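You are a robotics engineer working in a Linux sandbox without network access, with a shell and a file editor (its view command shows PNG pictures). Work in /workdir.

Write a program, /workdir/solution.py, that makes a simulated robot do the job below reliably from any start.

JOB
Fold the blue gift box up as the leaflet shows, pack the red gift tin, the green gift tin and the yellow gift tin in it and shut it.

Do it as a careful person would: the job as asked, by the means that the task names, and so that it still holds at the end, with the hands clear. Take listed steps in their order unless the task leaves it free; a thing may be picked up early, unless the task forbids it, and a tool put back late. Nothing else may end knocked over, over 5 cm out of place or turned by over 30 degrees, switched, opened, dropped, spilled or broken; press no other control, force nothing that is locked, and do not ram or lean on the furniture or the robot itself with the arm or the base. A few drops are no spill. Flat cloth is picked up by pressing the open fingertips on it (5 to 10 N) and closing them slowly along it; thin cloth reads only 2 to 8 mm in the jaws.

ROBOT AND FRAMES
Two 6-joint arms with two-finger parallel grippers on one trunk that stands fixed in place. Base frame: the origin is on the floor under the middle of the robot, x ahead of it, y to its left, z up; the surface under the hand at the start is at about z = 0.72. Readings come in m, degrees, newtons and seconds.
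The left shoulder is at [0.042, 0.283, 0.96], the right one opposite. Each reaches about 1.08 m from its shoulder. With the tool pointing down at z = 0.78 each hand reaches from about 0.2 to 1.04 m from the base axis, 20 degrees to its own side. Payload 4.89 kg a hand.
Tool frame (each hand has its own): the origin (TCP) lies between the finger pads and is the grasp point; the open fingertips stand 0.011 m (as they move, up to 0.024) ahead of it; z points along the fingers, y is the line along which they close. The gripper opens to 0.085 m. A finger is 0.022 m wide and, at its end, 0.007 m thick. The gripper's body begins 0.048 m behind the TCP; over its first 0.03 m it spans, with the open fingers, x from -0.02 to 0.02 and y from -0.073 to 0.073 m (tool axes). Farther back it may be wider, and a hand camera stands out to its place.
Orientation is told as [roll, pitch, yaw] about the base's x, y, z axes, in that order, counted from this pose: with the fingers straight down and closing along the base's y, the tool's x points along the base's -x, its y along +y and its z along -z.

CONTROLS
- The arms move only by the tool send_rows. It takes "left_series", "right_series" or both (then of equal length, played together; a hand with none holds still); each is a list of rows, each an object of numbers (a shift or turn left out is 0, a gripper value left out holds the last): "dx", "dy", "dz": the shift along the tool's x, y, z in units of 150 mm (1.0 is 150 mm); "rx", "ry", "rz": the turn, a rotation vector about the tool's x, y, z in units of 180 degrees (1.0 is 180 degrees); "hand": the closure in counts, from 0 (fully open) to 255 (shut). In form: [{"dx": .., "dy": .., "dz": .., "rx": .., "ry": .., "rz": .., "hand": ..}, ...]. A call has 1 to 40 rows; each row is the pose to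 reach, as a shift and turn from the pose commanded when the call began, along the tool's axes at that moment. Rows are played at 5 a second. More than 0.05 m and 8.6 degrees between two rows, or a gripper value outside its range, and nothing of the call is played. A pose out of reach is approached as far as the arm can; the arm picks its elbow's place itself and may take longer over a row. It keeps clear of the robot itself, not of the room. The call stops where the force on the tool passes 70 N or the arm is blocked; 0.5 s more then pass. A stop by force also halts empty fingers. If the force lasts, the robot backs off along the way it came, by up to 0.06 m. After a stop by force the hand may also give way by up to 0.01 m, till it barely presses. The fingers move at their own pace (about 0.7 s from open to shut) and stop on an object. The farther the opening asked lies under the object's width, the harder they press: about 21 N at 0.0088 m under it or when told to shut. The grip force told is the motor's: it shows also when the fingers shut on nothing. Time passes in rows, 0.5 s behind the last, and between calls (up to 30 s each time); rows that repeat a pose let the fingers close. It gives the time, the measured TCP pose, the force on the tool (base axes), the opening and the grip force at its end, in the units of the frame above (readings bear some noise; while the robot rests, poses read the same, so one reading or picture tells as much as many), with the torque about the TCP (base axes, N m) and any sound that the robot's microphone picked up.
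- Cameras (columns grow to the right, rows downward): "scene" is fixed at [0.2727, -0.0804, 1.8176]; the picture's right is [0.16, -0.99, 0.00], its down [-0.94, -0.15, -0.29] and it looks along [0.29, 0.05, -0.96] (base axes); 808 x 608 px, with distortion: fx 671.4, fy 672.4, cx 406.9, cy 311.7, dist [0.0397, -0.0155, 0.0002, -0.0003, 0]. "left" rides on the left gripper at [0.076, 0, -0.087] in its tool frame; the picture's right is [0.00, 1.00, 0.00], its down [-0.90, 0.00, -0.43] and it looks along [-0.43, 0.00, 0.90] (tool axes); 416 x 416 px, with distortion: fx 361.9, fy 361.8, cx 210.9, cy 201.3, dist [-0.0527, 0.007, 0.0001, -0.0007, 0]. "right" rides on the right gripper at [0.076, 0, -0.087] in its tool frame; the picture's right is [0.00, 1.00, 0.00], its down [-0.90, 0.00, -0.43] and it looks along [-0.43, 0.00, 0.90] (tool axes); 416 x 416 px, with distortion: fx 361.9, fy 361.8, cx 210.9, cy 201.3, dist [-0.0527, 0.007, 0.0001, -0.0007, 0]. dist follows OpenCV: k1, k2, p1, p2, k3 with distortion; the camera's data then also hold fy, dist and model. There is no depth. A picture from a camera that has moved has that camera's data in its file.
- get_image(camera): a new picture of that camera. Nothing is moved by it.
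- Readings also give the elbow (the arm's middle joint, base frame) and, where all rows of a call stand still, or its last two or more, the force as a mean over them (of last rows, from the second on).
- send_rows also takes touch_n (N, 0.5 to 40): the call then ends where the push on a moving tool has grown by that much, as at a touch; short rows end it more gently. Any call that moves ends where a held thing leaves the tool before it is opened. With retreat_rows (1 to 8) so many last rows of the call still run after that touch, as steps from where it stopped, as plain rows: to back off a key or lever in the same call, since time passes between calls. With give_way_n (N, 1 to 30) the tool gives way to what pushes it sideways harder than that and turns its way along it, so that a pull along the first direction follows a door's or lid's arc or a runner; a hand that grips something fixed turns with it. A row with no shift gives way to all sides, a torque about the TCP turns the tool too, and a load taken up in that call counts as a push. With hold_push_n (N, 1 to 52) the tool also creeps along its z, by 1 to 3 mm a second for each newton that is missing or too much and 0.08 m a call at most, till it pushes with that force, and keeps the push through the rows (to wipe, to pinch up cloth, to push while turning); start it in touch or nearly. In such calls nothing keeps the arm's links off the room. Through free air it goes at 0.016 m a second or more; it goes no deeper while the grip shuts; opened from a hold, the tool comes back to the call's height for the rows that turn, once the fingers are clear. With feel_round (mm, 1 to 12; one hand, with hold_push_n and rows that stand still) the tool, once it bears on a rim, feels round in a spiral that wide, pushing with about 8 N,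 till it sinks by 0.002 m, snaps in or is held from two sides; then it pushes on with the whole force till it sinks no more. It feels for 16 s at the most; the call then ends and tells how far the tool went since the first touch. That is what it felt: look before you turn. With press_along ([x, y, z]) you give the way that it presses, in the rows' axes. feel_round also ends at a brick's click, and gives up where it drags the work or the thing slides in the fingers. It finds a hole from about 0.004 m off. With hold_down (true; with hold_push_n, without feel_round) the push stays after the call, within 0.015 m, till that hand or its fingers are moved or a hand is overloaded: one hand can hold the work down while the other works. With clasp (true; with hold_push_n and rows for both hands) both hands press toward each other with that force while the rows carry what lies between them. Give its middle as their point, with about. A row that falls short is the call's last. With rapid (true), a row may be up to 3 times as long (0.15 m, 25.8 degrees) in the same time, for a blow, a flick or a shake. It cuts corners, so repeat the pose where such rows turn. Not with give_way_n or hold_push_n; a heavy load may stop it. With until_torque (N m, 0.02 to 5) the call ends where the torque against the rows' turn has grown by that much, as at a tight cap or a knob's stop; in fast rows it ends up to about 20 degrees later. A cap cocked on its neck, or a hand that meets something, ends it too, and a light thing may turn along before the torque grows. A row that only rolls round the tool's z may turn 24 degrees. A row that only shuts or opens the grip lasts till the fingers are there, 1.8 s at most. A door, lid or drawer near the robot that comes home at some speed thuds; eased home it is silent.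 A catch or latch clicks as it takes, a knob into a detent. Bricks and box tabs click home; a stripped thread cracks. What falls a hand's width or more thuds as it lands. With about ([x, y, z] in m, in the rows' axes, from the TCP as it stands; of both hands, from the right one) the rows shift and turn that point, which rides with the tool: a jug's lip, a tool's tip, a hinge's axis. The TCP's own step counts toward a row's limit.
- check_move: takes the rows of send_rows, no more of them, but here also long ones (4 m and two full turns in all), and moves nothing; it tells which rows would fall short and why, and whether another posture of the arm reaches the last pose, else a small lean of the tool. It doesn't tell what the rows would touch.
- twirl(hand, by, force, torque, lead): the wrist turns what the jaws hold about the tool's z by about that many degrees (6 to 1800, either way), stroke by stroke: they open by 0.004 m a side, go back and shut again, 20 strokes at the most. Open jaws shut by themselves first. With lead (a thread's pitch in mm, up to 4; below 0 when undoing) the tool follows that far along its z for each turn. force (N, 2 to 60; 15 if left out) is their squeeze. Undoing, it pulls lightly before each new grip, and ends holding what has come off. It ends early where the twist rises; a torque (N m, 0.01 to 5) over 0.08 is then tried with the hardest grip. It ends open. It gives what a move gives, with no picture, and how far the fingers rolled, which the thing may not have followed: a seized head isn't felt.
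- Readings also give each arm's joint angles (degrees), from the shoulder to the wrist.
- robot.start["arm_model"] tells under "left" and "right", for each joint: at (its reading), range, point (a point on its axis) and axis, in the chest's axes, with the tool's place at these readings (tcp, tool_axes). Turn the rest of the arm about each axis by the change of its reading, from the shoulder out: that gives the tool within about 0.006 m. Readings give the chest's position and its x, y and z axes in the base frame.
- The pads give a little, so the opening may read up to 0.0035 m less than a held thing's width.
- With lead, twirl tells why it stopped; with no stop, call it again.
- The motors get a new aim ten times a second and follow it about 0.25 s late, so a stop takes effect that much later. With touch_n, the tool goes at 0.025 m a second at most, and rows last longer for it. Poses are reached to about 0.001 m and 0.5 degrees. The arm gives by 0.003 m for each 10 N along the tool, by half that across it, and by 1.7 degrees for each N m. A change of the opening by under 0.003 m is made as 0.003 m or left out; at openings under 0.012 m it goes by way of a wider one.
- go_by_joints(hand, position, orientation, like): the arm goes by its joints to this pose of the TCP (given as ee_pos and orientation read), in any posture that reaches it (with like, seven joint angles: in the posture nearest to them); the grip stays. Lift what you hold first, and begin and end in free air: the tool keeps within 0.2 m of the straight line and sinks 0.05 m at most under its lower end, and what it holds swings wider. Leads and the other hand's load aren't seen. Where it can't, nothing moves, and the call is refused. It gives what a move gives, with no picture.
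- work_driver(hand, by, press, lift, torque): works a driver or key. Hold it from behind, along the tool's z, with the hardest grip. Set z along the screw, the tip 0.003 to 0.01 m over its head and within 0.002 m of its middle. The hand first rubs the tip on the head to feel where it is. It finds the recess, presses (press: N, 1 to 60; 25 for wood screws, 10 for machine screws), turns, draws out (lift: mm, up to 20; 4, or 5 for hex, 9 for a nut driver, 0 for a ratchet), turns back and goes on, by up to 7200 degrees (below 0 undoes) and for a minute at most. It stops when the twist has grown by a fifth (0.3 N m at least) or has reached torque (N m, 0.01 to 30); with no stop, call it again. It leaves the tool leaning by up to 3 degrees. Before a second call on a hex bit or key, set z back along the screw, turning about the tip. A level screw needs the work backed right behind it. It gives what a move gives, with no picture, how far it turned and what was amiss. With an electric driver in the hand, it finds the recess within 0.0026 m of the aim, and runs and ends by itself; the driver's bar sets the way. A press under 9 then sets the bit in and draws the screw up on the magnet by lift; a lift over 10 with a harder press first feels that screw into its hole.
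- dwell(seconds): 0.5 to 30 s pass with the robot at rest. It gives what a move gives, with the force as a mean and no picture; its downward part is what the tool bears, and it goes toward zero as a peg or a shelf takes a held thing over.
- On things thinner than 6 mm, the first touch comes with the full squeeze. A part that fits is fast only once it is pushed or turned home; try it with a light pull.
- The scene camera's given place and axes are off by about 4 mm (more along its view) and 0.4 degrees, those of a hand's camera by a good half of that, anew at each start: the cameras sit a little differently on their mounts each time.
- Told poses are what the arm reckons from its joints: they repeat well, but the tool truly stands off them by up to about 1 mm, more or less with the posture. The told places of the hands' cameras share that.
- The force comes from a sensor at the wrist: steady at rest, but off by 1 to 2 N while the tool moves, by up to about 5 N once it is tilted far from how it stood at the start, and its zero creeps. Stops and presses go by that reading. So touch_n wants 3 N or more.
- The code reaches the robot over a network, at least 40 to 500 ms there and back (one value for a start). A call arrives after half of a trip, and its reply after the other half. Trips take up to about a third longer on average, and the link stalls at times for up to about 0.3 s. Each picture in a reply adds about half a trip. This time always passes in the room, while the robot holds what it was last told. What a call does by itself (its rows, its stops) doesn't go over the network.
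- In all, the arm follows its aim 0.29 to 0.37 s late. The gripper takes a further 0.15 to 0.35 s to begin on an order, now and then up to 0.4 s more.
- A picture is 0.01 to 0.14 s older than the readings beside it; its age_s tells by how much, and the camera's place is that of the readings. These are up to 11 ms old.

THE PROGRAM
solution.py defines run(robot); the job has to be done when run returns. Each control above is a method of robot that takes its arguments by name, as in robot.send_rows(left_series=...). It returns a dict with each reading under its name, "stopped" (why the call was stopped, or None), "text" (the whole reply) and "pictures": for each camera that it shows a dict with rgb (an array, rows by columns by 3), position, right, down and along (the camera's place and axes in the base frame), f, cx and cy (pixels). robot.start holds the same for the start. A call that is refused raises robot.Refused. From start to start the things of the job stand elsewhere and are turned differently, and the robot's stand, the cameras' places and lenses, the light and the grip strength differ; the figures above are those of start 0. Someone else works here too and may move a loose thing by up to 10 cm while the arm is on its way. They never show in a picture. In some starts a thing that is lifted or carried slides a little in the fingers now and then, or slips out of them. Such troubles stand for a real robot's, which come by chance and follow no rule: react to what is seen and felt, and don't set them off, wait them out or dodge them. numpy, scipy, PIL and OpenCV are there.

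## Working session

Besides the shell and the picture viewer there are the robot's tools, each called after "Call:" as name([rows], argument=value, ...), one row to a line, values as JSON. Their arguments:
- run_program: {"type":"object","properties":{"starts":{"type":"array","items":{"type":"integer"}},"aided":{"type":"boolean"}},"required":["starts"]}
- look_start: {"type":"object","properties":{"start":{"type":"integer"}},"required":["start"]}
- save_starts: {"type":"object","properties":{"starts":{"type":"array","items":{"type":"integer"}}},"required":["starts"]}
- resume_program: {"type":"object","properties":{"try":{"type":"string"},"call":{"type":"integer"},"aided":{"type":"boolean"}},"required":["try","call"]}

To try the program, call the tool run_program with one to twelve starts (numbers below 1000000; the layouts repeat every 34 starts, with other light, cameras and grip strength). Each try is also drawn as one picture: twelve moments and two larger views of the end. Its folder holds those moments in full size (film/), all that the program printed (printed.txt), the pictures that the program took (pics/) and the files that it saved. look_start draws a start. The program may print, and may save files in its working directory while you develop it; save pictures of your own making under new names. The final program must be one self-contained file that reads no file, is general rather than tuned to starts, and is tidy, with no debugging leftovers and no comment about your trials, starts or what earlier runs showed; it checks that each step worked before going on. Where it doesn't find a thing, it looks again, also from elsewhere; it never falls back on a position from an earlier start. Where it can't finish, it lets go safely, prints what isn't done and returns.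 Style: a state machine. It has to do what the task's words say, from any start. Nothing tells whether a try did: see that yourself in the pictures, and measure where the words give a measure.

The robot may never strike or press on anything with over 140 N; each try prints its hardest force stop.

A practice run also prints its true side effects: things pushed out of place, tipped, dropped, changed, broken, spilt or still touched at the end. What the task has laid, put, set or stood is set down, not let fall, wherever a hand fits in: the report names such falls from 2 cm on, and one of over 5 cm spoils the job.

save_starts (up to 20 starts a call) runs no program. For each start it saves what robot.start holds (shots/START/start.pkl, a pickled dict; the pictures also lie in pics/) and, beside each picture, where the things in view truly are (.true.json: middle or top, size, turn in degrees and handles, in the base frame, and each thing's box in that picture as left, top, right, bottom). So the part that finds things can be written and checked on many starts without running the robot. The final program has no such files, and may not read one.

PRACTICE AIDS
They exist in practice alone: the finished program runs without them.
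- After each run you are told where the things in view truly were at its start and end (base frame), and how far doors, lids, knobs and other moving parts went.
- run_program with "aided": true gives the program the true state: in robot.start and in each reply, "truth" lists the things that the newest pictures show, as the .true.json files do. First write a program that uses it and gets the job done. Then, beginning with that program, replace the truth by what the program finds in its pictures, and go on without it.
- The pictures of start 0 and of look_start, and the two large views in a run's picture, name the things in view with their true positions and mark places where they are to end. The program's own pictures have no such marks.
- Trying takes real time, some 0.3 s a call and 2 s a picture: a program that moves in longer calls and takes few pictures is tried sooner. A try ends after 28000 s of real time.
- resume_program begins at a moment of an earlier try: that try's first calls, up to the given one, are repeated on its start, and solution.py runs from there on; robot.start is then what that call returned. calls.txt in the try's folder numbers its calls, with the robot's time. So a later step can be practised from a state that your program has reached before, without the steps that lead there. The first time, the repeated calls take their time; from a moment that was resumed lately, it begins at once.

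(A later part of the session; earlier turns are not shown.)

```bash
cd /workdir/dev; cat p4_eyes.py
```

```text
# ---------------------------------------------------------------- seeing
# What is known of the box is a dict: "x", "y" (mm) and "turn" of its frame, the angle of each crease by its
# panel's name, and under (camera, 0 to 5) the small error of each camera's mount (mm, degrees).

CAMERAS = ("scene", "left", "right")
MOUNT_SPREAD = {(camera, index): size * (1.0 if camera == "scene" else 0.55)
                for camera in CAMERAS for index, size in enumerate((3, 3, 5, 0.35, 0.35, 0.35))}
POSE_SPREAD = {"x": 30, "y": 30, "turn": 10}
HUES = {"red": (335, 378), "green": (85, 180), "yellow": (33, 62)}


def frame_of(known):
    return Frame(known["x"] / 1000, known["y"] / 1000, known["turn"])


class Picture:
    """A camera's picture, with its colours scaled so that the table is white."""

    def __init__(self, camera, data):
        self.camera, self.data = camera, data
        rgb = cv2.GaussianBlur(np.float32(data["rgb"]), (0, 0), 0.6)
        dimmest = rgb.min(2)
        self.rgb = rgb / np.median(rgb[dimmest > 0.8 * np.percentile(dimmest, 92)], axis=0)
        red, _, blue = cv2.split(self.rgb)
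        self.pale = (red - 0.6 * blue) / 0.4            # 1 on the table and on cut edges, below 0 on blue card
        self.hue, self.saturation, self.value = cv2.split(cv2.cvtColor(self.rgb, cv2.COLOR_RGB2HSV))
        self.blue = (red < 0.65 * blue) & (red < 0.5) & (blue > 0.12)
        self.bare = (self.saturation < 0.17) & (self.value > 0.55)

    def pose(self, known):
        mount = np.array([known.get((self.camera, index), 0.0) for index in range(6)])
        axes = np.array([self.data[name] for name in ("right", "down", "along")], float)
        return 1000 * np.array(self.data["position"]) + mount[:3] @ axes, cv2.Rodrigues(np.radians(mount[3:]))[0] @ axes

    def project(self, known, points):
        """Pixels of points in the base frame (mm)."""
        eye, axes = self.pose(known)
        x, y, depth = np.moveaxis((points - eye) @ axes.T, -1, 0)
        x, y = x / np.maximum(depth, 1), y / np.maximum(depth, 1)
        k1, k2, p1, p2, k3 = self.data.get("dist", [0] * 5)
        r2 = np.minimum(x * x + y * y, 1.5)
        radial = 1 + r2 * (k1 + r2 * (k2 + r2 * k3))
        x, y = x * radial + 2 * p1 * x * y + p2 * (r2 + 2 * x * x), y * radial + p1 * (r2 + 2 * y * y) + 2 * p2 * x * y
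        return np.stack([self.data["f"] * x + self.data["cx"], self.data.get("fy", self.data["f"]) * y + self.data["cy"]], -1)

    def on_level(self, known, pixels, height=0.0):
        """Roughly where the lines of sight through pixels meet a level above the table (mm)."""
        eye, axes = self.pose(known)
        rays = (np.asarray(pixels) - (self.data["cx"], self.data["cy"])) / self.data["f"] @ axes[:2] + axes[2]
        return eye[:2] + rays[..., :2] * (1000 * TABLE + height - eye[2]) / np.minimum(rays[..., 2:], -1e-3)

    def sample(self, layer, pixels, outside=np.nan):
        pixels = np.float32(pixels)
        return cv2.remap(np.float32(layer), pixels[..., 0], pixels[..., 1], cv2.INTER_LINEAR, borderValue=outside)

    def from_above(self, known, layer, points, outside=np.nan):
        """A layer's values at a grid of points (m) on the table."""
        points = np.pad(points, ((0, 0), (0, 0), (0, 1)), constant_values=TABLE)
        return self.sample(layer, self.project(known, points * 1000), outside)

    def edges(self, known, chosen):
        """Of the chosen outline points, those in view at which the blue has to end: their indices, their places on
        the card's near face when flat, their pixels and the outward direction in the picture."""
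        turns, shifts = BLANK.folded(frame_of(known), known)
        eye, index = self.pose(known)[0], np.flatnonzero(chosen)
        facing = np.sign(np.einsum("pi,pi->p", turns[..., 2], eye - shifts))
        flat = BLANK.points[index] + np.outer(facing[BLANK.owners[index]], UPRIGHT * CARD / 2)
        normal = BLANK.normals[index]
        point, beyond, along = (BLANK.placed(turns, shifts, index, flat + step)
                                for step in (0, 4 * normal, np.cross(normal, UPRIGHT)))
        pixel = self.project(known, point)
        outward = (self.project(known, along) - pixel) @ [[0, 1], [-1, 0]]
        outward *= np.sign(np.sum(outward * (self.project(known, beyond) - pixel), 1))[:, None]
        outward /= np.linalg.norm(outward, axis=1, keepdims=True) + 1e-9
        seen = ((BLANK.first_hit(turns, shifts, eye, point) < 3)
                & (BLANK.cut[index] | np.isinf(BLANK.first_hit(turns, shifts, eye, beyond)))
                & np.all((pixel > 3) & (pixel < np.array(self.pale.shape[::-1]) - 4), 1))
        return index[seen], flat[seen], pixel[seen], outward[seen]

    def find_edges(self, pixel, outward, reach):
        """Looks along each direction for where the blue ends: how far off that is (pixels), and how clearly."""
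        if not len(pixel):
            return np.zeros(0), np.zeros(0)
        steps = np.arange(-reach - 1.5, reach + 1.75, 0.5)
        pale = np.minimum(self.sample(self.pale, pixel[:, None] + steps[:, None] * outward[:, None]), 1.0)
        rise = np.nan_to_num((pale[:, 4:] - pale[:, :-4]) * (np.minimum(pale[:, :-4], np.roll(pale, 1, 1)[:, :-4]) < 0.15))
        steps = steps[2:-2]
        best = np.argmax(rise * np.exp(-0.5 * (steps / (0.8 * reach)) ** 2), 1)
        weight = np.maximum(rise, 0) ** 2 * (np.abs(steps - steps[best, None]) <= 1) + 1e-12
        return weight @ steps / weight.sum(1), np.clip(rise[np.arange(len(best)), best] / 0.25 - 0.6, 0, 1)


def fit_box(pictures, known, spread, reaches=(9, 6, 4, 2.5, 2)):
    """Fits the figures named in spread to the edges in the pictures."""
    names, sigma = list(spread), np.array(list(spread.values()), float)
    prior = np.array([0.0 if name in MOUNT_SPREAD else known.get(name, 0.0) for name in names])
    values = np.array([known.get(name, 0.0) for name in names], float)

    def misfit(trial):
        trial = {**known, **dict(zip(names, trial))}
        placing = BLANK.folded(frame_of(trial), trial)
        return np.concatenate([np.sum((picture.project(trial, BLANK.placed(*placing, index, flat)) - pixel) * outward, 1)
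                               for picture, (index, flat, pixel, outward) in zip(pictures, edges)])

    for reach in reaches:
        edges = [picture.edges(known, BLANK.owners >= 0) for picture in pictures]
        off, clear = np.concatenate([picture.find_edges(*edge[2:], reach) for picture, edge in zip(pictures, edges)], 1)
        slopes = np.transpose([misfit(values + step) / 0.05 for step in 0.05 * np.eye(len(names))])
        change = np.zeros(len(names))
        for scale in (reach, reach / 2, reach / 4, reach / 4):
            weighted = slopes.T * clear / (1 + ((slopes @ change - off) / scale) ** 2) ** 2
            change = np.linalg.solve(weighted @ slopes + np.diag(sigma ** -2), weighted @ off + (prior - values) / sigma ** 2)
        values += change
        known = {**known, **dict(zip(names, values))}
    return known


def support(pictures, known, panels=None, reach=1.5):
    """How many outline points of these panels show as edges, and how many are in view."""
    chosen = np.isin(BLANK.owners, [index for index, name in enumerate(BLANK.panels) if name in (panels or BLANK.panels)])
    off, clear = np.concatenate([picture.find_edges(*picture.edges(known, chosen)[2:], reach) for picture in pictures], 1)
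    return np.sum(clear / (1 + (off / reach) ** 2)), len(clear)


def search_box(pictures, known, table, shift, turn):
    """Poses, within that far of the known one, at which the card covers much blue and little table."""
    inside = BLANK.points - 10 * BLANK.normals
    index = np.flatnonzero(BLANK.label_at(inside) == BLANK.owners)[::6]
    card = BLANK.placed(*BLANK.folded(Frame(0, 0, 0), known), index, inside[index])
    layers = []
    for picture in pictures:
        pixels = np.moveaxis(np.indices(picture.blue.shape)[::-1], 0, -1)
        u, v = np.moveaxis(table.local(picture.on_level(known, pixels) / 1000), -1, 0)
        layers.append(cv2.GaussianBlur(np.float32(picture.blue & (v > 0) & (abs(u) < 500)) - picture.bare, (0, 0), 2))

    def best_by_angle(middle, shift, shift_step, turn, turn_step):
        xs, ys = (sweep(middle[name] - shift, middle[name] + shift, shift_step) for name in "xy")
        places = np.array([(x, y, 0) for x in xs for y in ys])
        found = []
        for angle in sweep(middle["turn"] - turn, middle["turn"] + turn, turn_step):
            points = places[:, None] + turn_of(angle, 0, 0).apply(card)
            score = sum(picture.sample(layer, picture.project(known, points), 0).sum(1) for picture, layer in zip(pictures, layers))
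            found.append((score.max(), dict(zip(POSE_SPREAD, (*places[score.argmax(), :2], wrap(angle))))))
        return [pose for _, pose in sorted(found, key=lambda pair: -pair[0])]

    poses = []
    for pose in best_by_angle(known, shift, 14, turn, 6):
        if len(poses) < 4 and all(abs(wrap(pose["turn"] - other["turn"])) > 20 for other in poses):
            poses.append(best_by_angle(pose, 20, 5, 8, 2)[0])
    return [{**known, **pose} for pose in poses]


def scan_crease(pictures, known, name, first, last, reach):
    """The angle of a crease at which the panels that it carries show the most edges."""
    carried = [name]
    for other, panel in BLANK.panels.items():
        carried += [other] * (panel.parent in carried)
    angles = sweep(first, last, 2 if "flap" in carried[1:] else 4)
    return angles[np.argmax([support(pictures, {**known, name: angle}, carried, reach)[0] for angle in angles])]


def find_edge(picture, known, table, reach):
    """The frame on the table's near edge, sought within reach (mm) of the given one; None if it is not in view."""
    vs = np.arange(-reach, reach + 1.0)
    grid = np.stack(np.meshgrid(np.arange(-480, 480.0, 6), vs), -1)
    most, found = 6, None
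    for turn in table.turn + np.arange(-3, 3.1, 0.5):
        turned = Frame(*table.origin, turn)
        pale = np.clip(picture.from_above(known, picture.pale, turned.world(grid)), 0.3, 0.9)
        rise = np.nansum(np.maximum(pale[4:] - pale[:-4], 0), 1)
        if rise.max() > most:
            peak = (rise > 0.85 * rise.max()) & (abs(np.arange(len(rise)) - np.argmax(rise)) < 4)
            most, found = rise.max(), Frame(*turned.world((0, vs[2:-2][peak].mean())), turn)
    return found


def tin_outline():
    half_u, half_v = TIN_WIDTH / 2 - TIN_CORNER, TIN_LENGTH / 2 - TIN_CORNER
    corners = [arc((u * half_u, v * half_v), TIN_CORNER, first, first + 90)
               for (u, v), first in zip([(1, 1), (-1, 1), (-1, -1), (1, -1)], (0, 90, 180, 270))]
    return np.array([(u, v, z) for corner in corners for u, v in corner for z in (0, TIN_HEIGHT)])


def tin_pixels(picture, colour):
    """The largest patch of a tin's colour, with its gold rim."""
    def hued(first, last):
        return (((picture.hue - first) % 360 < last - first) & (picture.saturation > 0.2)
                & (picture.saturation * picture.value > 0.05))

    own = np.uint8(hued(*HUES[colour]))
    if colour == "yellow":
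        own = cv2.morphologyEx(own * (picture.saturation > 0.45), cv2.MORPH_OPEN, np.ones((3, 3)))
    count, labels, stats, _ = cv2.connectedComponentsWithStats(cv2.morphologyEx(own, cv2.MORPH_CLOSE, np.ones((7, 7))))
    if count < 2:
        return np.zeros_like(own)
    patch = np.uint8(labels == 1 + np.argmax(stats[1:, cv2.CC_STAT_AREA]))
    rim = 1 + 2 * round(math.sqrt(patch.sum()) / 28 + 0.3)
    return patch | cv2.dilate(patch, np.ones((rim, rim))) & hued(-25, 185)


def fit_tin(picture, known, colour):
    """The frame of a tin that lies flat, with v along it, and how badly its outline fits (mm); None if not in view."""
    pixels = np.argwhere(tin_pixels(picture, colour))[:, ::-1]
    if len(pixels) < 120:
        return None
    ways = np.array([(cos(angle), sin(angle)) for angle in range(0, 360, 10)]).T
    extents, outline = (pixels @ ways).max(0), tin_outline()
    middle = picture.on_level(known, pixels.mean(0), TIN_HEIGHT)
    scale = np.linalg.norm([*middle, 1000 * TABLE] - picture.pose(known)[0]) / picture.data["f"]

    def misfit(pose):
        points = Frame(pose[0] / 1000, pose[1] / 1000, pose[2]).world(outline) * 1000
        return ((picture.project(known, points) @ ways).max(0) - extents) * scale

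    fit = min((optimize.least_squares(misfit, (*middle, turn), loss="soft_l1") for turn in (0, 60, 120)), key=lambda fit: fit.cost)
    return Frame(*fit.x[:2] / 1000, wrap(fit.x[2], 180)), float(np.sqrt(np.mean(fit.fun ** 2)))
```

```bash
cd /workdir/dev; cat p5_job.py
```

```text
# ---------------------------------------------------------------- the job

FOLDING_V, PACKING_V = 24, 90           # how far the base's middle lies from the table's edge (mm)
PLACES = {"red": -45, "green": 45, "yellow": 0}
EARS = {(side, toward): f"{HAND[side]} {wall} ear" for side in HAND for toward, wall in ((-1, "front"), (1, "back"))}
MOST_VISITS = 9


class Job:
    """A state machine: each state does one step, checks it and returns the state that is to follow."""

    def __init__(self, robot):
        self.robot, self.arms = robot, Arms(robot)
        self.moves = Moves(self.arms)
        self.known = dict.fromkeys(BLANK.panels, 0.0)
        self.pictures = [Picture(camera, robot.start["pictures"][camera]) for camera in CAMERAS]
        self.tins, self.packed, self.locked = {}, [], []
        self.calibrated, self.taken_from, self.after_slide = False, None, None

    def run(self):
        state, visits = self.survey, collections.Counter()
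        while state:
            visits[state] += 1
            try:
                if visits[state] > MOST_VISITS:
                    self.back_off()
                    print("Not done:", self.left_to_do())
                    return
                state = state()
            except (Setback, self.robot.Refused) as trouble:
                print(f"{state.__name__}: {trouble}")
                self.back_off()
        print("Done: the box is folded, packed and shut.")

    def left_to_do(self):
        steps = ["folding the box"] * (len(self.locked) < 2)
        return ", ".join(steps + [f"packing the {colour} tin" for colour in PLACES if colour not in self.packed] + ["shutting the lid"])

    def back_off(self):
        """Draws both hands back along their fingers; a held tin goes back to where it was taken from."""
        arms, moves = self.arms, self.moves
        for side in HAND:
            try:
                arms.resume(side)
                if self.taken_from and self.taken_from[0] == side and abs(arms.opening(side) - TIN_WIDTH) < 4:
                    place = self.taken_from[1]
                    arms.move(side, arms.like(side, z=80), moves.over_tin(place, 80, pace=25), moves.over_tin(place, 25))
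                    moves.set_down(side, place)
                way = arms.like(side, opening=min(arms.opening(side) + 12, WIDEST))
                if way[2] < TABLE + CLEAR / 1000:
                    drawn = way.copy()
                    drawn[:3] -= 0.12 * tool_pose(way)[1][:, 2]
                    arms.move(side, *[way] * 4, drawn)
                    arms.move(side, arms.like(side, z=CLEAR + 20, pace=FAST))
            except (Setback, self.robot.Refused) as trouble:
                print(f"backing off: {trouble}")
        self.taken_from, self.pictures = None, None

    # ---- looking

    def look(self, pose=None, cameras=CAMERAS):
        if pose:
            self.arms.go({side: [pose(side)] * 2 for side in HAND})
            for side in HAND:
                self.arms.resume(side)
        self.pictures = [Picture(camera, self.robot.get_image(camera=camera)["pictures"][camera]) for camera in cameras]
        return self.pictures

    def viewpoints(self):
        """Ever other poses from which to look for a thing."""
        return [lambda side, view=view: self.moves.overlook(side, *view)
                for view in ((330, 20, 0), (430, 60, 30), (220, 170, 0), (330, 250, 100))]

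    def believe(self, known):
        self.known, self.moves.box = known, frame_of(known)

    def follow(self, expected=None, ranges=None):
        """Looks at the box and updates its pose and its creases; those in ranges may lie anywhere in them."""
        known = {**self.known, **(expected or {})}
        spread = {**POSE_SPREAD, **{name: 4 for name in list(BLANK.panels)[1:]}}
        for side in self.locked:
            spread.update({name: 0.7 for name in BLANK.panels if name.startswith(HAND[side]) and "wing" not in name})
        if not self.calibrated:
            spread = {**POSE_SPREAD, **MOUNT_SPREAD}

        def settle(trial):
            for scan_reach, reaches in ((4, (7, 4, 3)), (2, (3, 2, 2))):
                for name, (first, last) in (ranges or {}).items():
                    trial = {**trial, name: scan_crease(pictures, trial, name, first, last, scan_reach)}
                trial = fit_box(pictures, trial, spread, reaches)
            return trial

        for pose in (self.moves.watch, *self.viewpoints()[:2]):
            pictures = self.look(pose)
            elsewhere = search_box(pictures, known, self.moves.table, 130, 42)[:2]
            trials = [known] + [trial for trial in elsewhere
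                                if max(abs(wrap(trial[name] - known[name])) for name in POSE_SPREAD) > 7]
            best = max(map(settle, trials), key=lambda trial: support(pictures, trial)[0])
            found, in_view = support(pictures, best)
            if found > max(100, 0.3 * in_view):
                return self.believe(best)
        raise Setback("the box is not to be seen")

    def sight_tin(self, colour, worst=2.5):
        """A tin's frame from the newest picture that shows it best; None where none shows it well."""
        fits = [fit for picture in self.pictures if (fit := fit_tin(picture, self.known, colour))]
        frame, misfit = min(fits, key=lambda fit: fit[1], default=(None, math.inf))
        return frame if misfit < worst else None

    def find_tin(self, colour):
        for pose in [None] * bool(self.pictures) + self.viewpoints():
            if pose:
                self.look(pose)
            if tin := self.sight_tin(colour):
                return tin
        raise Setback(f"the {colour} tin is not to be seen")

    # ---- getting the blank ready

    def survey(self):
        """Finds the table's edge and the blank."""
        moves = self.moves
        moves.table = moves.table or find_edge(self.look(cameras=["scene"])[0], {}, Frame(0.55, 0, 0), 220)
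        if not moves.table:
            self.arms.go({side: [Frame(0.5, 0, 0).side(side).at(450, 0, 330, pace=FAST)] for side in HAND})
            return self.survey
        middle = dict(zip(POSE_SPREAD, (*moves.table.world((0, 200)) * 1000, 0)))
        for pose in self.viewpoints():
            pictures = self.look(pose)
            fits = [fit_box(pictures, trial, {**POSE_SPREAD, **MOUNT_SPREAD}, (12, 9, 6, 4, 2.5, 2))
                    for trial in search_box(pictures, {**self.known, **middle}, moves.table, 300, 180)]
            best = max(fits, key=lambda trial: support(pictures, trial)[0])
            found, in_view = support(pictures, best)
            if found > max(200, 0.45 * in_view):
                self.believe(best)
                self.measure_edge(pictures)
                return self.clear_tins
        raise Setback("the blank is not to be seen")

    def measure_edge(self, pictures):
        """The table's front face can only make its edge seem nearer, so the farther sightings count."""
        table = self.moves.table
        found = [edge for picture in pictures if (edge := find_edge(picture, self.known, table, 25))]
        if found:
            v = np.percentile([table.local(edge.origin)[1] for edge in found], 70)
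            self.moves.table = Frame(*table.world((0, v)), np.median([edge.turn for edge in found]))

    def slide_path(self, goal_v):
        """The v at which the base is pressed, and the frames through which the box goes: it turns near the edge."""
        table, box = self.moves.table, self.moves.box
        press = 45 if self.known["back"] < 20 else 5
        (u, v), turn = table.local(box.world((0, press))), wrap(box.turn - table.turn)
        turning_v = 120 if abs(turn) > 45 else min(max(v, goal_v + press), 120)
        corners = np.array([(u, v, turn), (u, turning_v, turn), (0, turning_v, 0), (0, goal_v + press, 0)])
        frames = []
        for first, last in zip(corners, corners[1:]):
            for u, v, turn in np.linspace(first, last, math.ceil(np.abs((last - first) / (30, 30, 7.5)).max()) + 1)[1:]:
                pressed = Frame(*table.world((u, v)), table.turn + turn)
                frames.append(Frame(*pressed.world((0, -press)), pressed.turn))
        return press, [Frame(*box.origin, table.turn + corners[0, 2])] + frames

    def room_for_tins(self):
        """Points on the table, and for each how far a tin there would stay from the box's way and the hands' work."""
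        grid = np.stack(np.meshgrid(np.arange(-650, 651.0, 5), np.arange(0, 501.0, 5)), -1)
        points = self.moves.table.world(grid)
        taken = (abs(grid[..., 0]) < 225) & (grid[..., 1] < 330)
        for frame in self.slide_path(FOLDING_V)[1]:
            taken |= BLANK.label_at(frame.local(points)) >= 0
        return points, 5 * cv2.distanceTransform(np.uint8(~taken), cv2.DIST_L2, 5) - 70

    def parking_place(self, colour, points, room):
        """The nearest place on bare table that is clear of the box's way and of the other tins."""
        tin = self.tins[colour]
        bare = np.any([picture.from_above(self.known, picture.bare, points, 0) > 0.5 for picture in self.pictures], 0)
        for other in self.tins.values():
            bare |= np.linalg.norm(points - other.origin, axis=-1) < 0.085
        bare |= BLANK.label_at(self.moves.box.local(points)) >= 0
        bare = cv2.morphologyEx(np.uint8(bare), cv2.MORPH_CLOSE, np.ones((3, 3)))
        margin = 5 * cv2.distanceTransform(np.pad(bare, 1), cv2.DIST_L2, 5)[1:-1, 1:-1]
        apart = np.min([np.linalg.norm(points - other.origin, axis=-1) for name, other in self.tins.items() if name != colour], 0)
        u, v = np.moveaxis(self.moves.table.local(points), -1, 0)
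        lack = [20 - room, 75 - margin, 140 - 1000 * apart, v - 320, abs(u) - 500]
        cost = 1000 * np.linalg.norm(points - tin.origin, axis=-1) + 20 * np.maximum(lack, 0).sum(0)
        cost[u * self.moves.table.local(tin.origin)[0] < 0] = np.inf
        return Frame(*points.reshape(-1, 2)[cost.argmin()], tin.turn)

    def clear_tins(self):
        """Moves one tin at a time out of the blank's way."""
        self.tins = {colour: self.find_tin(colour) for colour in PLACES if colour not in self.packed}
        points, room = self.room_for_tins()
        for colour, tin in self.tins.items():
            if room.flat[np.linalg.norm(points - tin.origin, axis=-1).argmin()] < 0:
                place = self.parking_place(colour, points, room)
                side = self.pick(colour)
                place.turn = self.tins[colour].turn
                self.arms.move(side, self.moves.over_tin(place, CARRY, pace=25), self.moves.over_tin(place, 20), carrying=True)
                self.moves.set_down(side, place)
                self.taken_from = None
                self.look(self.viewpoints()[0])
                return self.clear_tins
        self.after_slide = FOLDING_V, self.calibrate
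        return self.slide

    def in_place(self, goal_v, slack=5):
        table, box = self.moves.table, self.moves.box
        u, v = table.local(box.origin)
        return abs(u) < 5 * slack and abs(v - goal_v) < slack and abs(wrap(box.turn - table.turn)) < slack / 2

    def slide(self):
        """Slides the box to its place at the table's edge."""
        goal_v, following = self.after_slide
        if not self.pictures:
            self.follow()
        press, frames = self.slide_path(goal_v)
        turn, u = wrap(frames[0].turn - self.moves.table.turn), self.moves.table.local(frames[0].origin)[0]
        side = int(math.copysign(1, turn if abs(turn) > 100 else u))
        self.arms.go({-side: [self.moves.overlook(-side, 330 if abs(u) < 30 else 470)],
                      side: [self.moves.overlook(side, 200)]})
        self.moves.slide(side, frames, press)
        self.believe({**self.known, **dict(zip(POSE_SPREAD, (*frames[-1].origin * 1000, frames[-1].turn)))})
        self.follow()
        return following if self.in_place(goal_v) else self.slide

    def ready(self, goal_v, state, slack=7):
        """Whether the box lies where a state needs it; if not, the slide that mends it leads back to that state."""
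        if not self.pictures:
            self.follow()
        self.after_slide = goal_v, state
        return self.in_place(goal_v, slack)

    def calibrate(self):
        """Fits the cameras' mounts to views of the flat blank from three sides."""
        pictures = self.pictures or self.look(self.moves.watch)
        for u, v, spin in ((210, 80, 85), (160, 190, 160)):
            pictures = pictures + self.look(lambda side: self.moves.box.side(side).at(u, v, 240, spin, pace=FAST), HAND.values())
        self.believe(fit_box(pictures, self.known, {**POSE_SPREAD, **MOUNT_SPREAD}, (5, 3, 2, 2)))
        self.measure_edge(pictures[3:])
        self.calibrated = True
        self.follow()
        return self.raise_back

    # ---- folding

    def raise_back(self):
        if not self.ready(FOLDING_V, self.raise_back):
            return self.slide
        if self.known["back"] < 30:
            self.moves.raise_back()
            self.follow({"back": 46}, {"back": (0, 70)})
            return self.raise_back
        return self.fold_back

    def fold_back(self):
        if not self.ready(FOLDING_V, self.fold_back):
            return self.slide
        self.moves.fold_back()
        self.follow({"back": 80}, {"back": (0, 100)})
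        return self.fold_front if self.known["back"] > 68 else self.raise_back

    def fold_front(self):
        if not self.ready(FOLDING_V, self.fold_front):
            return self.slide
        self.moves.fold_front()
        self.follow({"front": 80}, {"front": (0, 100)})
        return self.fold_ears if self.known["front"] > 64 else self.fold_front

    def fold_ears(self):
        if not self.ready(FOLDING_V, self.fold_ears):
            return self.slide
        due = [ear for ear, name in EARS.items() if self.known[name] < 55]
        if not due:
            return self.fold_side
        for side in sorted({side for side, _ in due}):
            self.moves.hold(-side)
            for toward in (-1, 1):
                if (side, toward) in due:
                    self.moves.fold_ear(side, toward, self.known["back" if toward > 0 else "front"])
            self.arms.move(side, self.moves.watch(side))
            self.moves.let_go(-side)
        self.follow({EARS[ear]: 77 for ear in due}, {"back": (56, 96), **{EARS[ear]: (0, 110) for ear in due}})
        return self.fold_ears

    def fold_side(self):
        """Rolls one double wall over its ears till its tabs click."""
        if not self.ready(FOLDING_V, self.fold_side):
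            return self.slide
        moves, side = self.moves, LEFT if self.locked else RIGHT
        outer, top, inner = (f"{HAND[side]} {part}" for part in ("outer", "top", "inner"))
        moves.hold(-side)
        if self.known[inner] < 35:
            moves.crease_side(side)
        moves.raise_side(side)
        if not self.locked:
            self.arms.move(-side, self.arms.like(-side, z=100))
            moves.press_ears(-side)
        moves.roll_side(side)
        if not self.locked:
            self.arms.move(-side, self.arms.like(-side, z=100))
            moves.hold(-side)
        clicked = moves.lock_side(side)
        moves.leave_wall(side)
        moves.let_go(-side)
        square = {name: 90 for name in (outer, top, inner, EARS[side, -1], EARS[side, 1])}
        if not clicked:
            self.follow({outer: 50, top: 35, inner: 70}, {outer: (0, 90), inner: (0, 100)})
            return self.fold_side
        self.locked.append(side)
        self.follow({**square, "front": 88, "back": 88})
        return self.pack if len(self.locked) == 2 else self.fold_side

    # ---- packing

    def pick(self, colour):
        """Takes a tin with the hand on its side, after a last look from close by."""
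        tin = self.tins[colour]
        side = RIGHT if self.moves.table.local(tin.origin)[0] > 0 else LEFT
        self.arms.move(side, self.moves.over_tin(tin, 230, 74, FAST))
        for _ in range(4):
            self.arms.move(side, *[self.moves.over_tin(tin, 110, 74, FAST)] * 2)
            self.look(cameras=[HAND[side]])
            aimed, tin = tin, self.sight_tin(colour)
            if not tin:
                break
            tin.turn = aimed.turn + wrap(tin.turn - aimed.turn, 180)
            if np.linalg.norm(tin.origin - aimed.origin) < 0.015:
                self.tins[colour], self.taken_from = tin, (side, tin)
                self.moves.take_tin(side, tin)
                self.look(cameras=[HAND[side]])
                return side
        raise Setback(f"the {colour} tin is no longer where it was")

    def lies_in_box(self, colour):
        tin = self.sight_tin(colour, 4)
        if tin:
            u, v = self.moves.box.local(tin.origin)
            return abs(u) < 80 and -7 < v < 14 and abs(wrap(tin.turn - self.moves.box.turn, 180)) < 10

    def pack(self):
        """Lays the next tin in the box; the last one goes between the others."""
        if not self.ready(PACKING_V, self.pack, 12):
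            return self.slide
        moves, colour = self.moves, list(PLACES)[len(self.packed)]
        self.tins[colour] = self.find_tin(colour)
        if len(self.packed) == 2:
            moves.spread(RIGHT)
            self.arms.move(RIGHT, moves.watch(RIGHT))
        side = self.pick(colour)
        place = Frame(*moves.box.world((PLACES[colour], 4)), moves.box.turn)
        moves.carry_to_box(side, place)
        self.look(cameras=[HAND[side]])
        moves.set_down(side, place, CARD)
        self.taken_from = None
        self.follow()
        if self.lies_in_box(colour):
            self.packed.append(colour)
        return self.fold_wings if len(self.packed) == len(PLACES) else self.pack

    # ---- shutting

    def lid_angle(self):
        """How far the lid stands from shut."""
        return 180 - self.known["back"] - self.known["lid"]

    def fold_wings(self):
        if not self.ready(PACKING_V, self.fold_wings, 25):
            return self.slide
        due = [side for side in (RIGHT, LEFT) if self.known[f"{HAND[side]} wing"] < 82]
        if not due:
            return self.fold_flap
        for side in due:
            self.moves.pinch_lid(-side, self.lid_angle())
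            self.moves.fold_wing(side, 180 - self.lid_angle())
            self.arms.move(side, self.moves.watch(side))
            self.moves.release_lid(-side)
        wings = [f"{HAND[side]} wing" for side in due]
        self.follow(dict.fromkeys(wings, 90), dict.fromkeys(wings, (0, 130)))
        return self.fold_wings

    def fold_flap(self):
        if not self.ready(PACKING_V, self.fold_flap, 25):
            return self.slide
        self.moves.pinch_lid(RIGHT, self.lid_angle())
        self.moves.fold_flap(self.lid_angle())
        self.follow({"lid": -35, "flap": 75}, {"lid": (-70, 20), "flap": (0, 110)})
        return self.shut if self.known["flap"] > 58 else self.fold_flap

    def shut(self):
        if not self.ready(PACKING_V, self.shut, 25):
            return self.slide
        self.moves.shut_lid()
        self.moves.press_lid()
        self.follow({"lid": 90, "flap": 90, "back": 90}, {"lid": (-40, 92)})
        return None if self.lid_angle() < 3 else self.shut


def run(robot):
    Job(robot).run()
```

```bash
cd /workdir; ls runs; ls runs/026; ls shots | head -50; ls shots/0; ls shots/0/* | head -20; cat dev/cam.py dev/vlib.py; nproc; free -g; python3 -c "import mujoco, cv2; print(mujoco.__version__, cv2.__version__)"
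```

```text
003_start31
004_start31
005_start31
006_start31
007_start31
008_start31
009_start31
010_start31
011_start31
012_start31
013_start31
014_start31
015_start31
016_start31
017_start31
018_start31
019_start31
020_start31
021_start31
022_start31
023_start31
024_start31
025_start31
026_start31
0
1
10
11
12
13
14
15
16
17
18
19
2
20
21
22
23
24
25
26
27
28
29
3
30
31
32
33
4
5
6
7
8
9
pics
start.pkl
shots/0/start.pkl

shots/0/pics:
000_left.json
000_left.png
000_left.true.json
000_right.json
000_right.png
000_right.true.json
000_scene.json
000_scene.png
000_scene.true.json
import numpy as np, cv2, pickle, json
def project(pic, P):
    d = np.asarray(P, float) - pic["position"]
    z = np.maximum(d @ pic["along"], 1e-3); x = d @ pic["right"] / z; y = d @ pic["down"] / z
    k1, k2, p1, p2, k3 = pic["dist"]; r2 = np.minimum(x * x + y * y, 1.5)
    g = 1 + r2 * (k1 + r2 * (k2 + r2 * k3))
    return np.stack([pic["f"] * (x * g + 2 * p1 * x * y + p2 * (r2 + 2 * x * x)) + pic["cx"], pic["fy"] * (y * g + p1 * (r2 + 2 * y * y) + 2 * p2 * x * y) + pic["cy"]], -1)
def ortho(pic, o, ex, ey, nx, ny):
    j, i = np.meshgrid(np.arange(nx), np.arange(ny))
    P = np.array(o) + j[..., None] * np.array(ex) + i[..., None] * np.array(ey)
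    uv = project(pic, P).astype(np.float32)
    return cv2.remap(pic["rgb"], uv[..., 0], uv[..., 1], cv2.INTER_CUBIC)
def start(s): return pickle.load(open(f"/workdir/shots/{s}/start.pkl", "rb"))
def truth(s):
    T = {}
    for c in ["left", "right", "scene"]:
        for t in json.load(open(f"/workdir/shots/{s}/pics/000_{c}.true.json"))["things"]: T[t["name"]] = t
    return T
def loadpic(path):
    d = json.load(open(path[:-4] + ".json"))
    d = {k: (np.array(v, float) if isinstance(v, list) else v) for k, v in d.items()}
    d["rgb"] = cv2.imread(path)[..., ::-1].copy(); return d
from cam import *
import sys, time, glob, os
DBG=[]
exec(open("p1_motion.py").read()+open("p2_model.py").read()+open("p4_eyes.py").read())
def draw(p,known,scale=1.0,reach=2):
    im=cv2.resize(p.data["rgb"][...,::-1].copy(),None,fx=scale,fy=scale,interpolation=cv2.INTER_CUBIC); i,f,px,o=p.edges(known,BLANK.owners>=0); off,cl=p.find_edges(px,o,reach)
    for q,c in zip(px,cl): cv2.circle(im,tuple(np.int32(((q+.5)*scale-.5)*8)),8,(0,255,0) if c>.5 else (0,0,255),-1,cv2.LINE_AA,3)
    return im
def sheet(ims,cols,out="../v/a.png"):
    h=max(i.shape[0] for i in ims); w=max(i.shape[1] for i in ims); ims=[np.pad(i,((0,h-i.shape[0]),(0,w-i.shape[1]),(0,0))) for i in ims]; ims+=[ims[0]*0]*(-len(ims)%cols)
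    cv2.imwrite(out,np.vstack([np.hstack(ims[i:i+cols]) for i in range(0,len(ims),cols)]))
2
               total        used        free      shared  buff/cache   available
Mem:               3           0           3           0           0           3
Swap:              0           0           0
3.10.0 4.12.0ls: cannot access 'runs/026': No such file or directory
```

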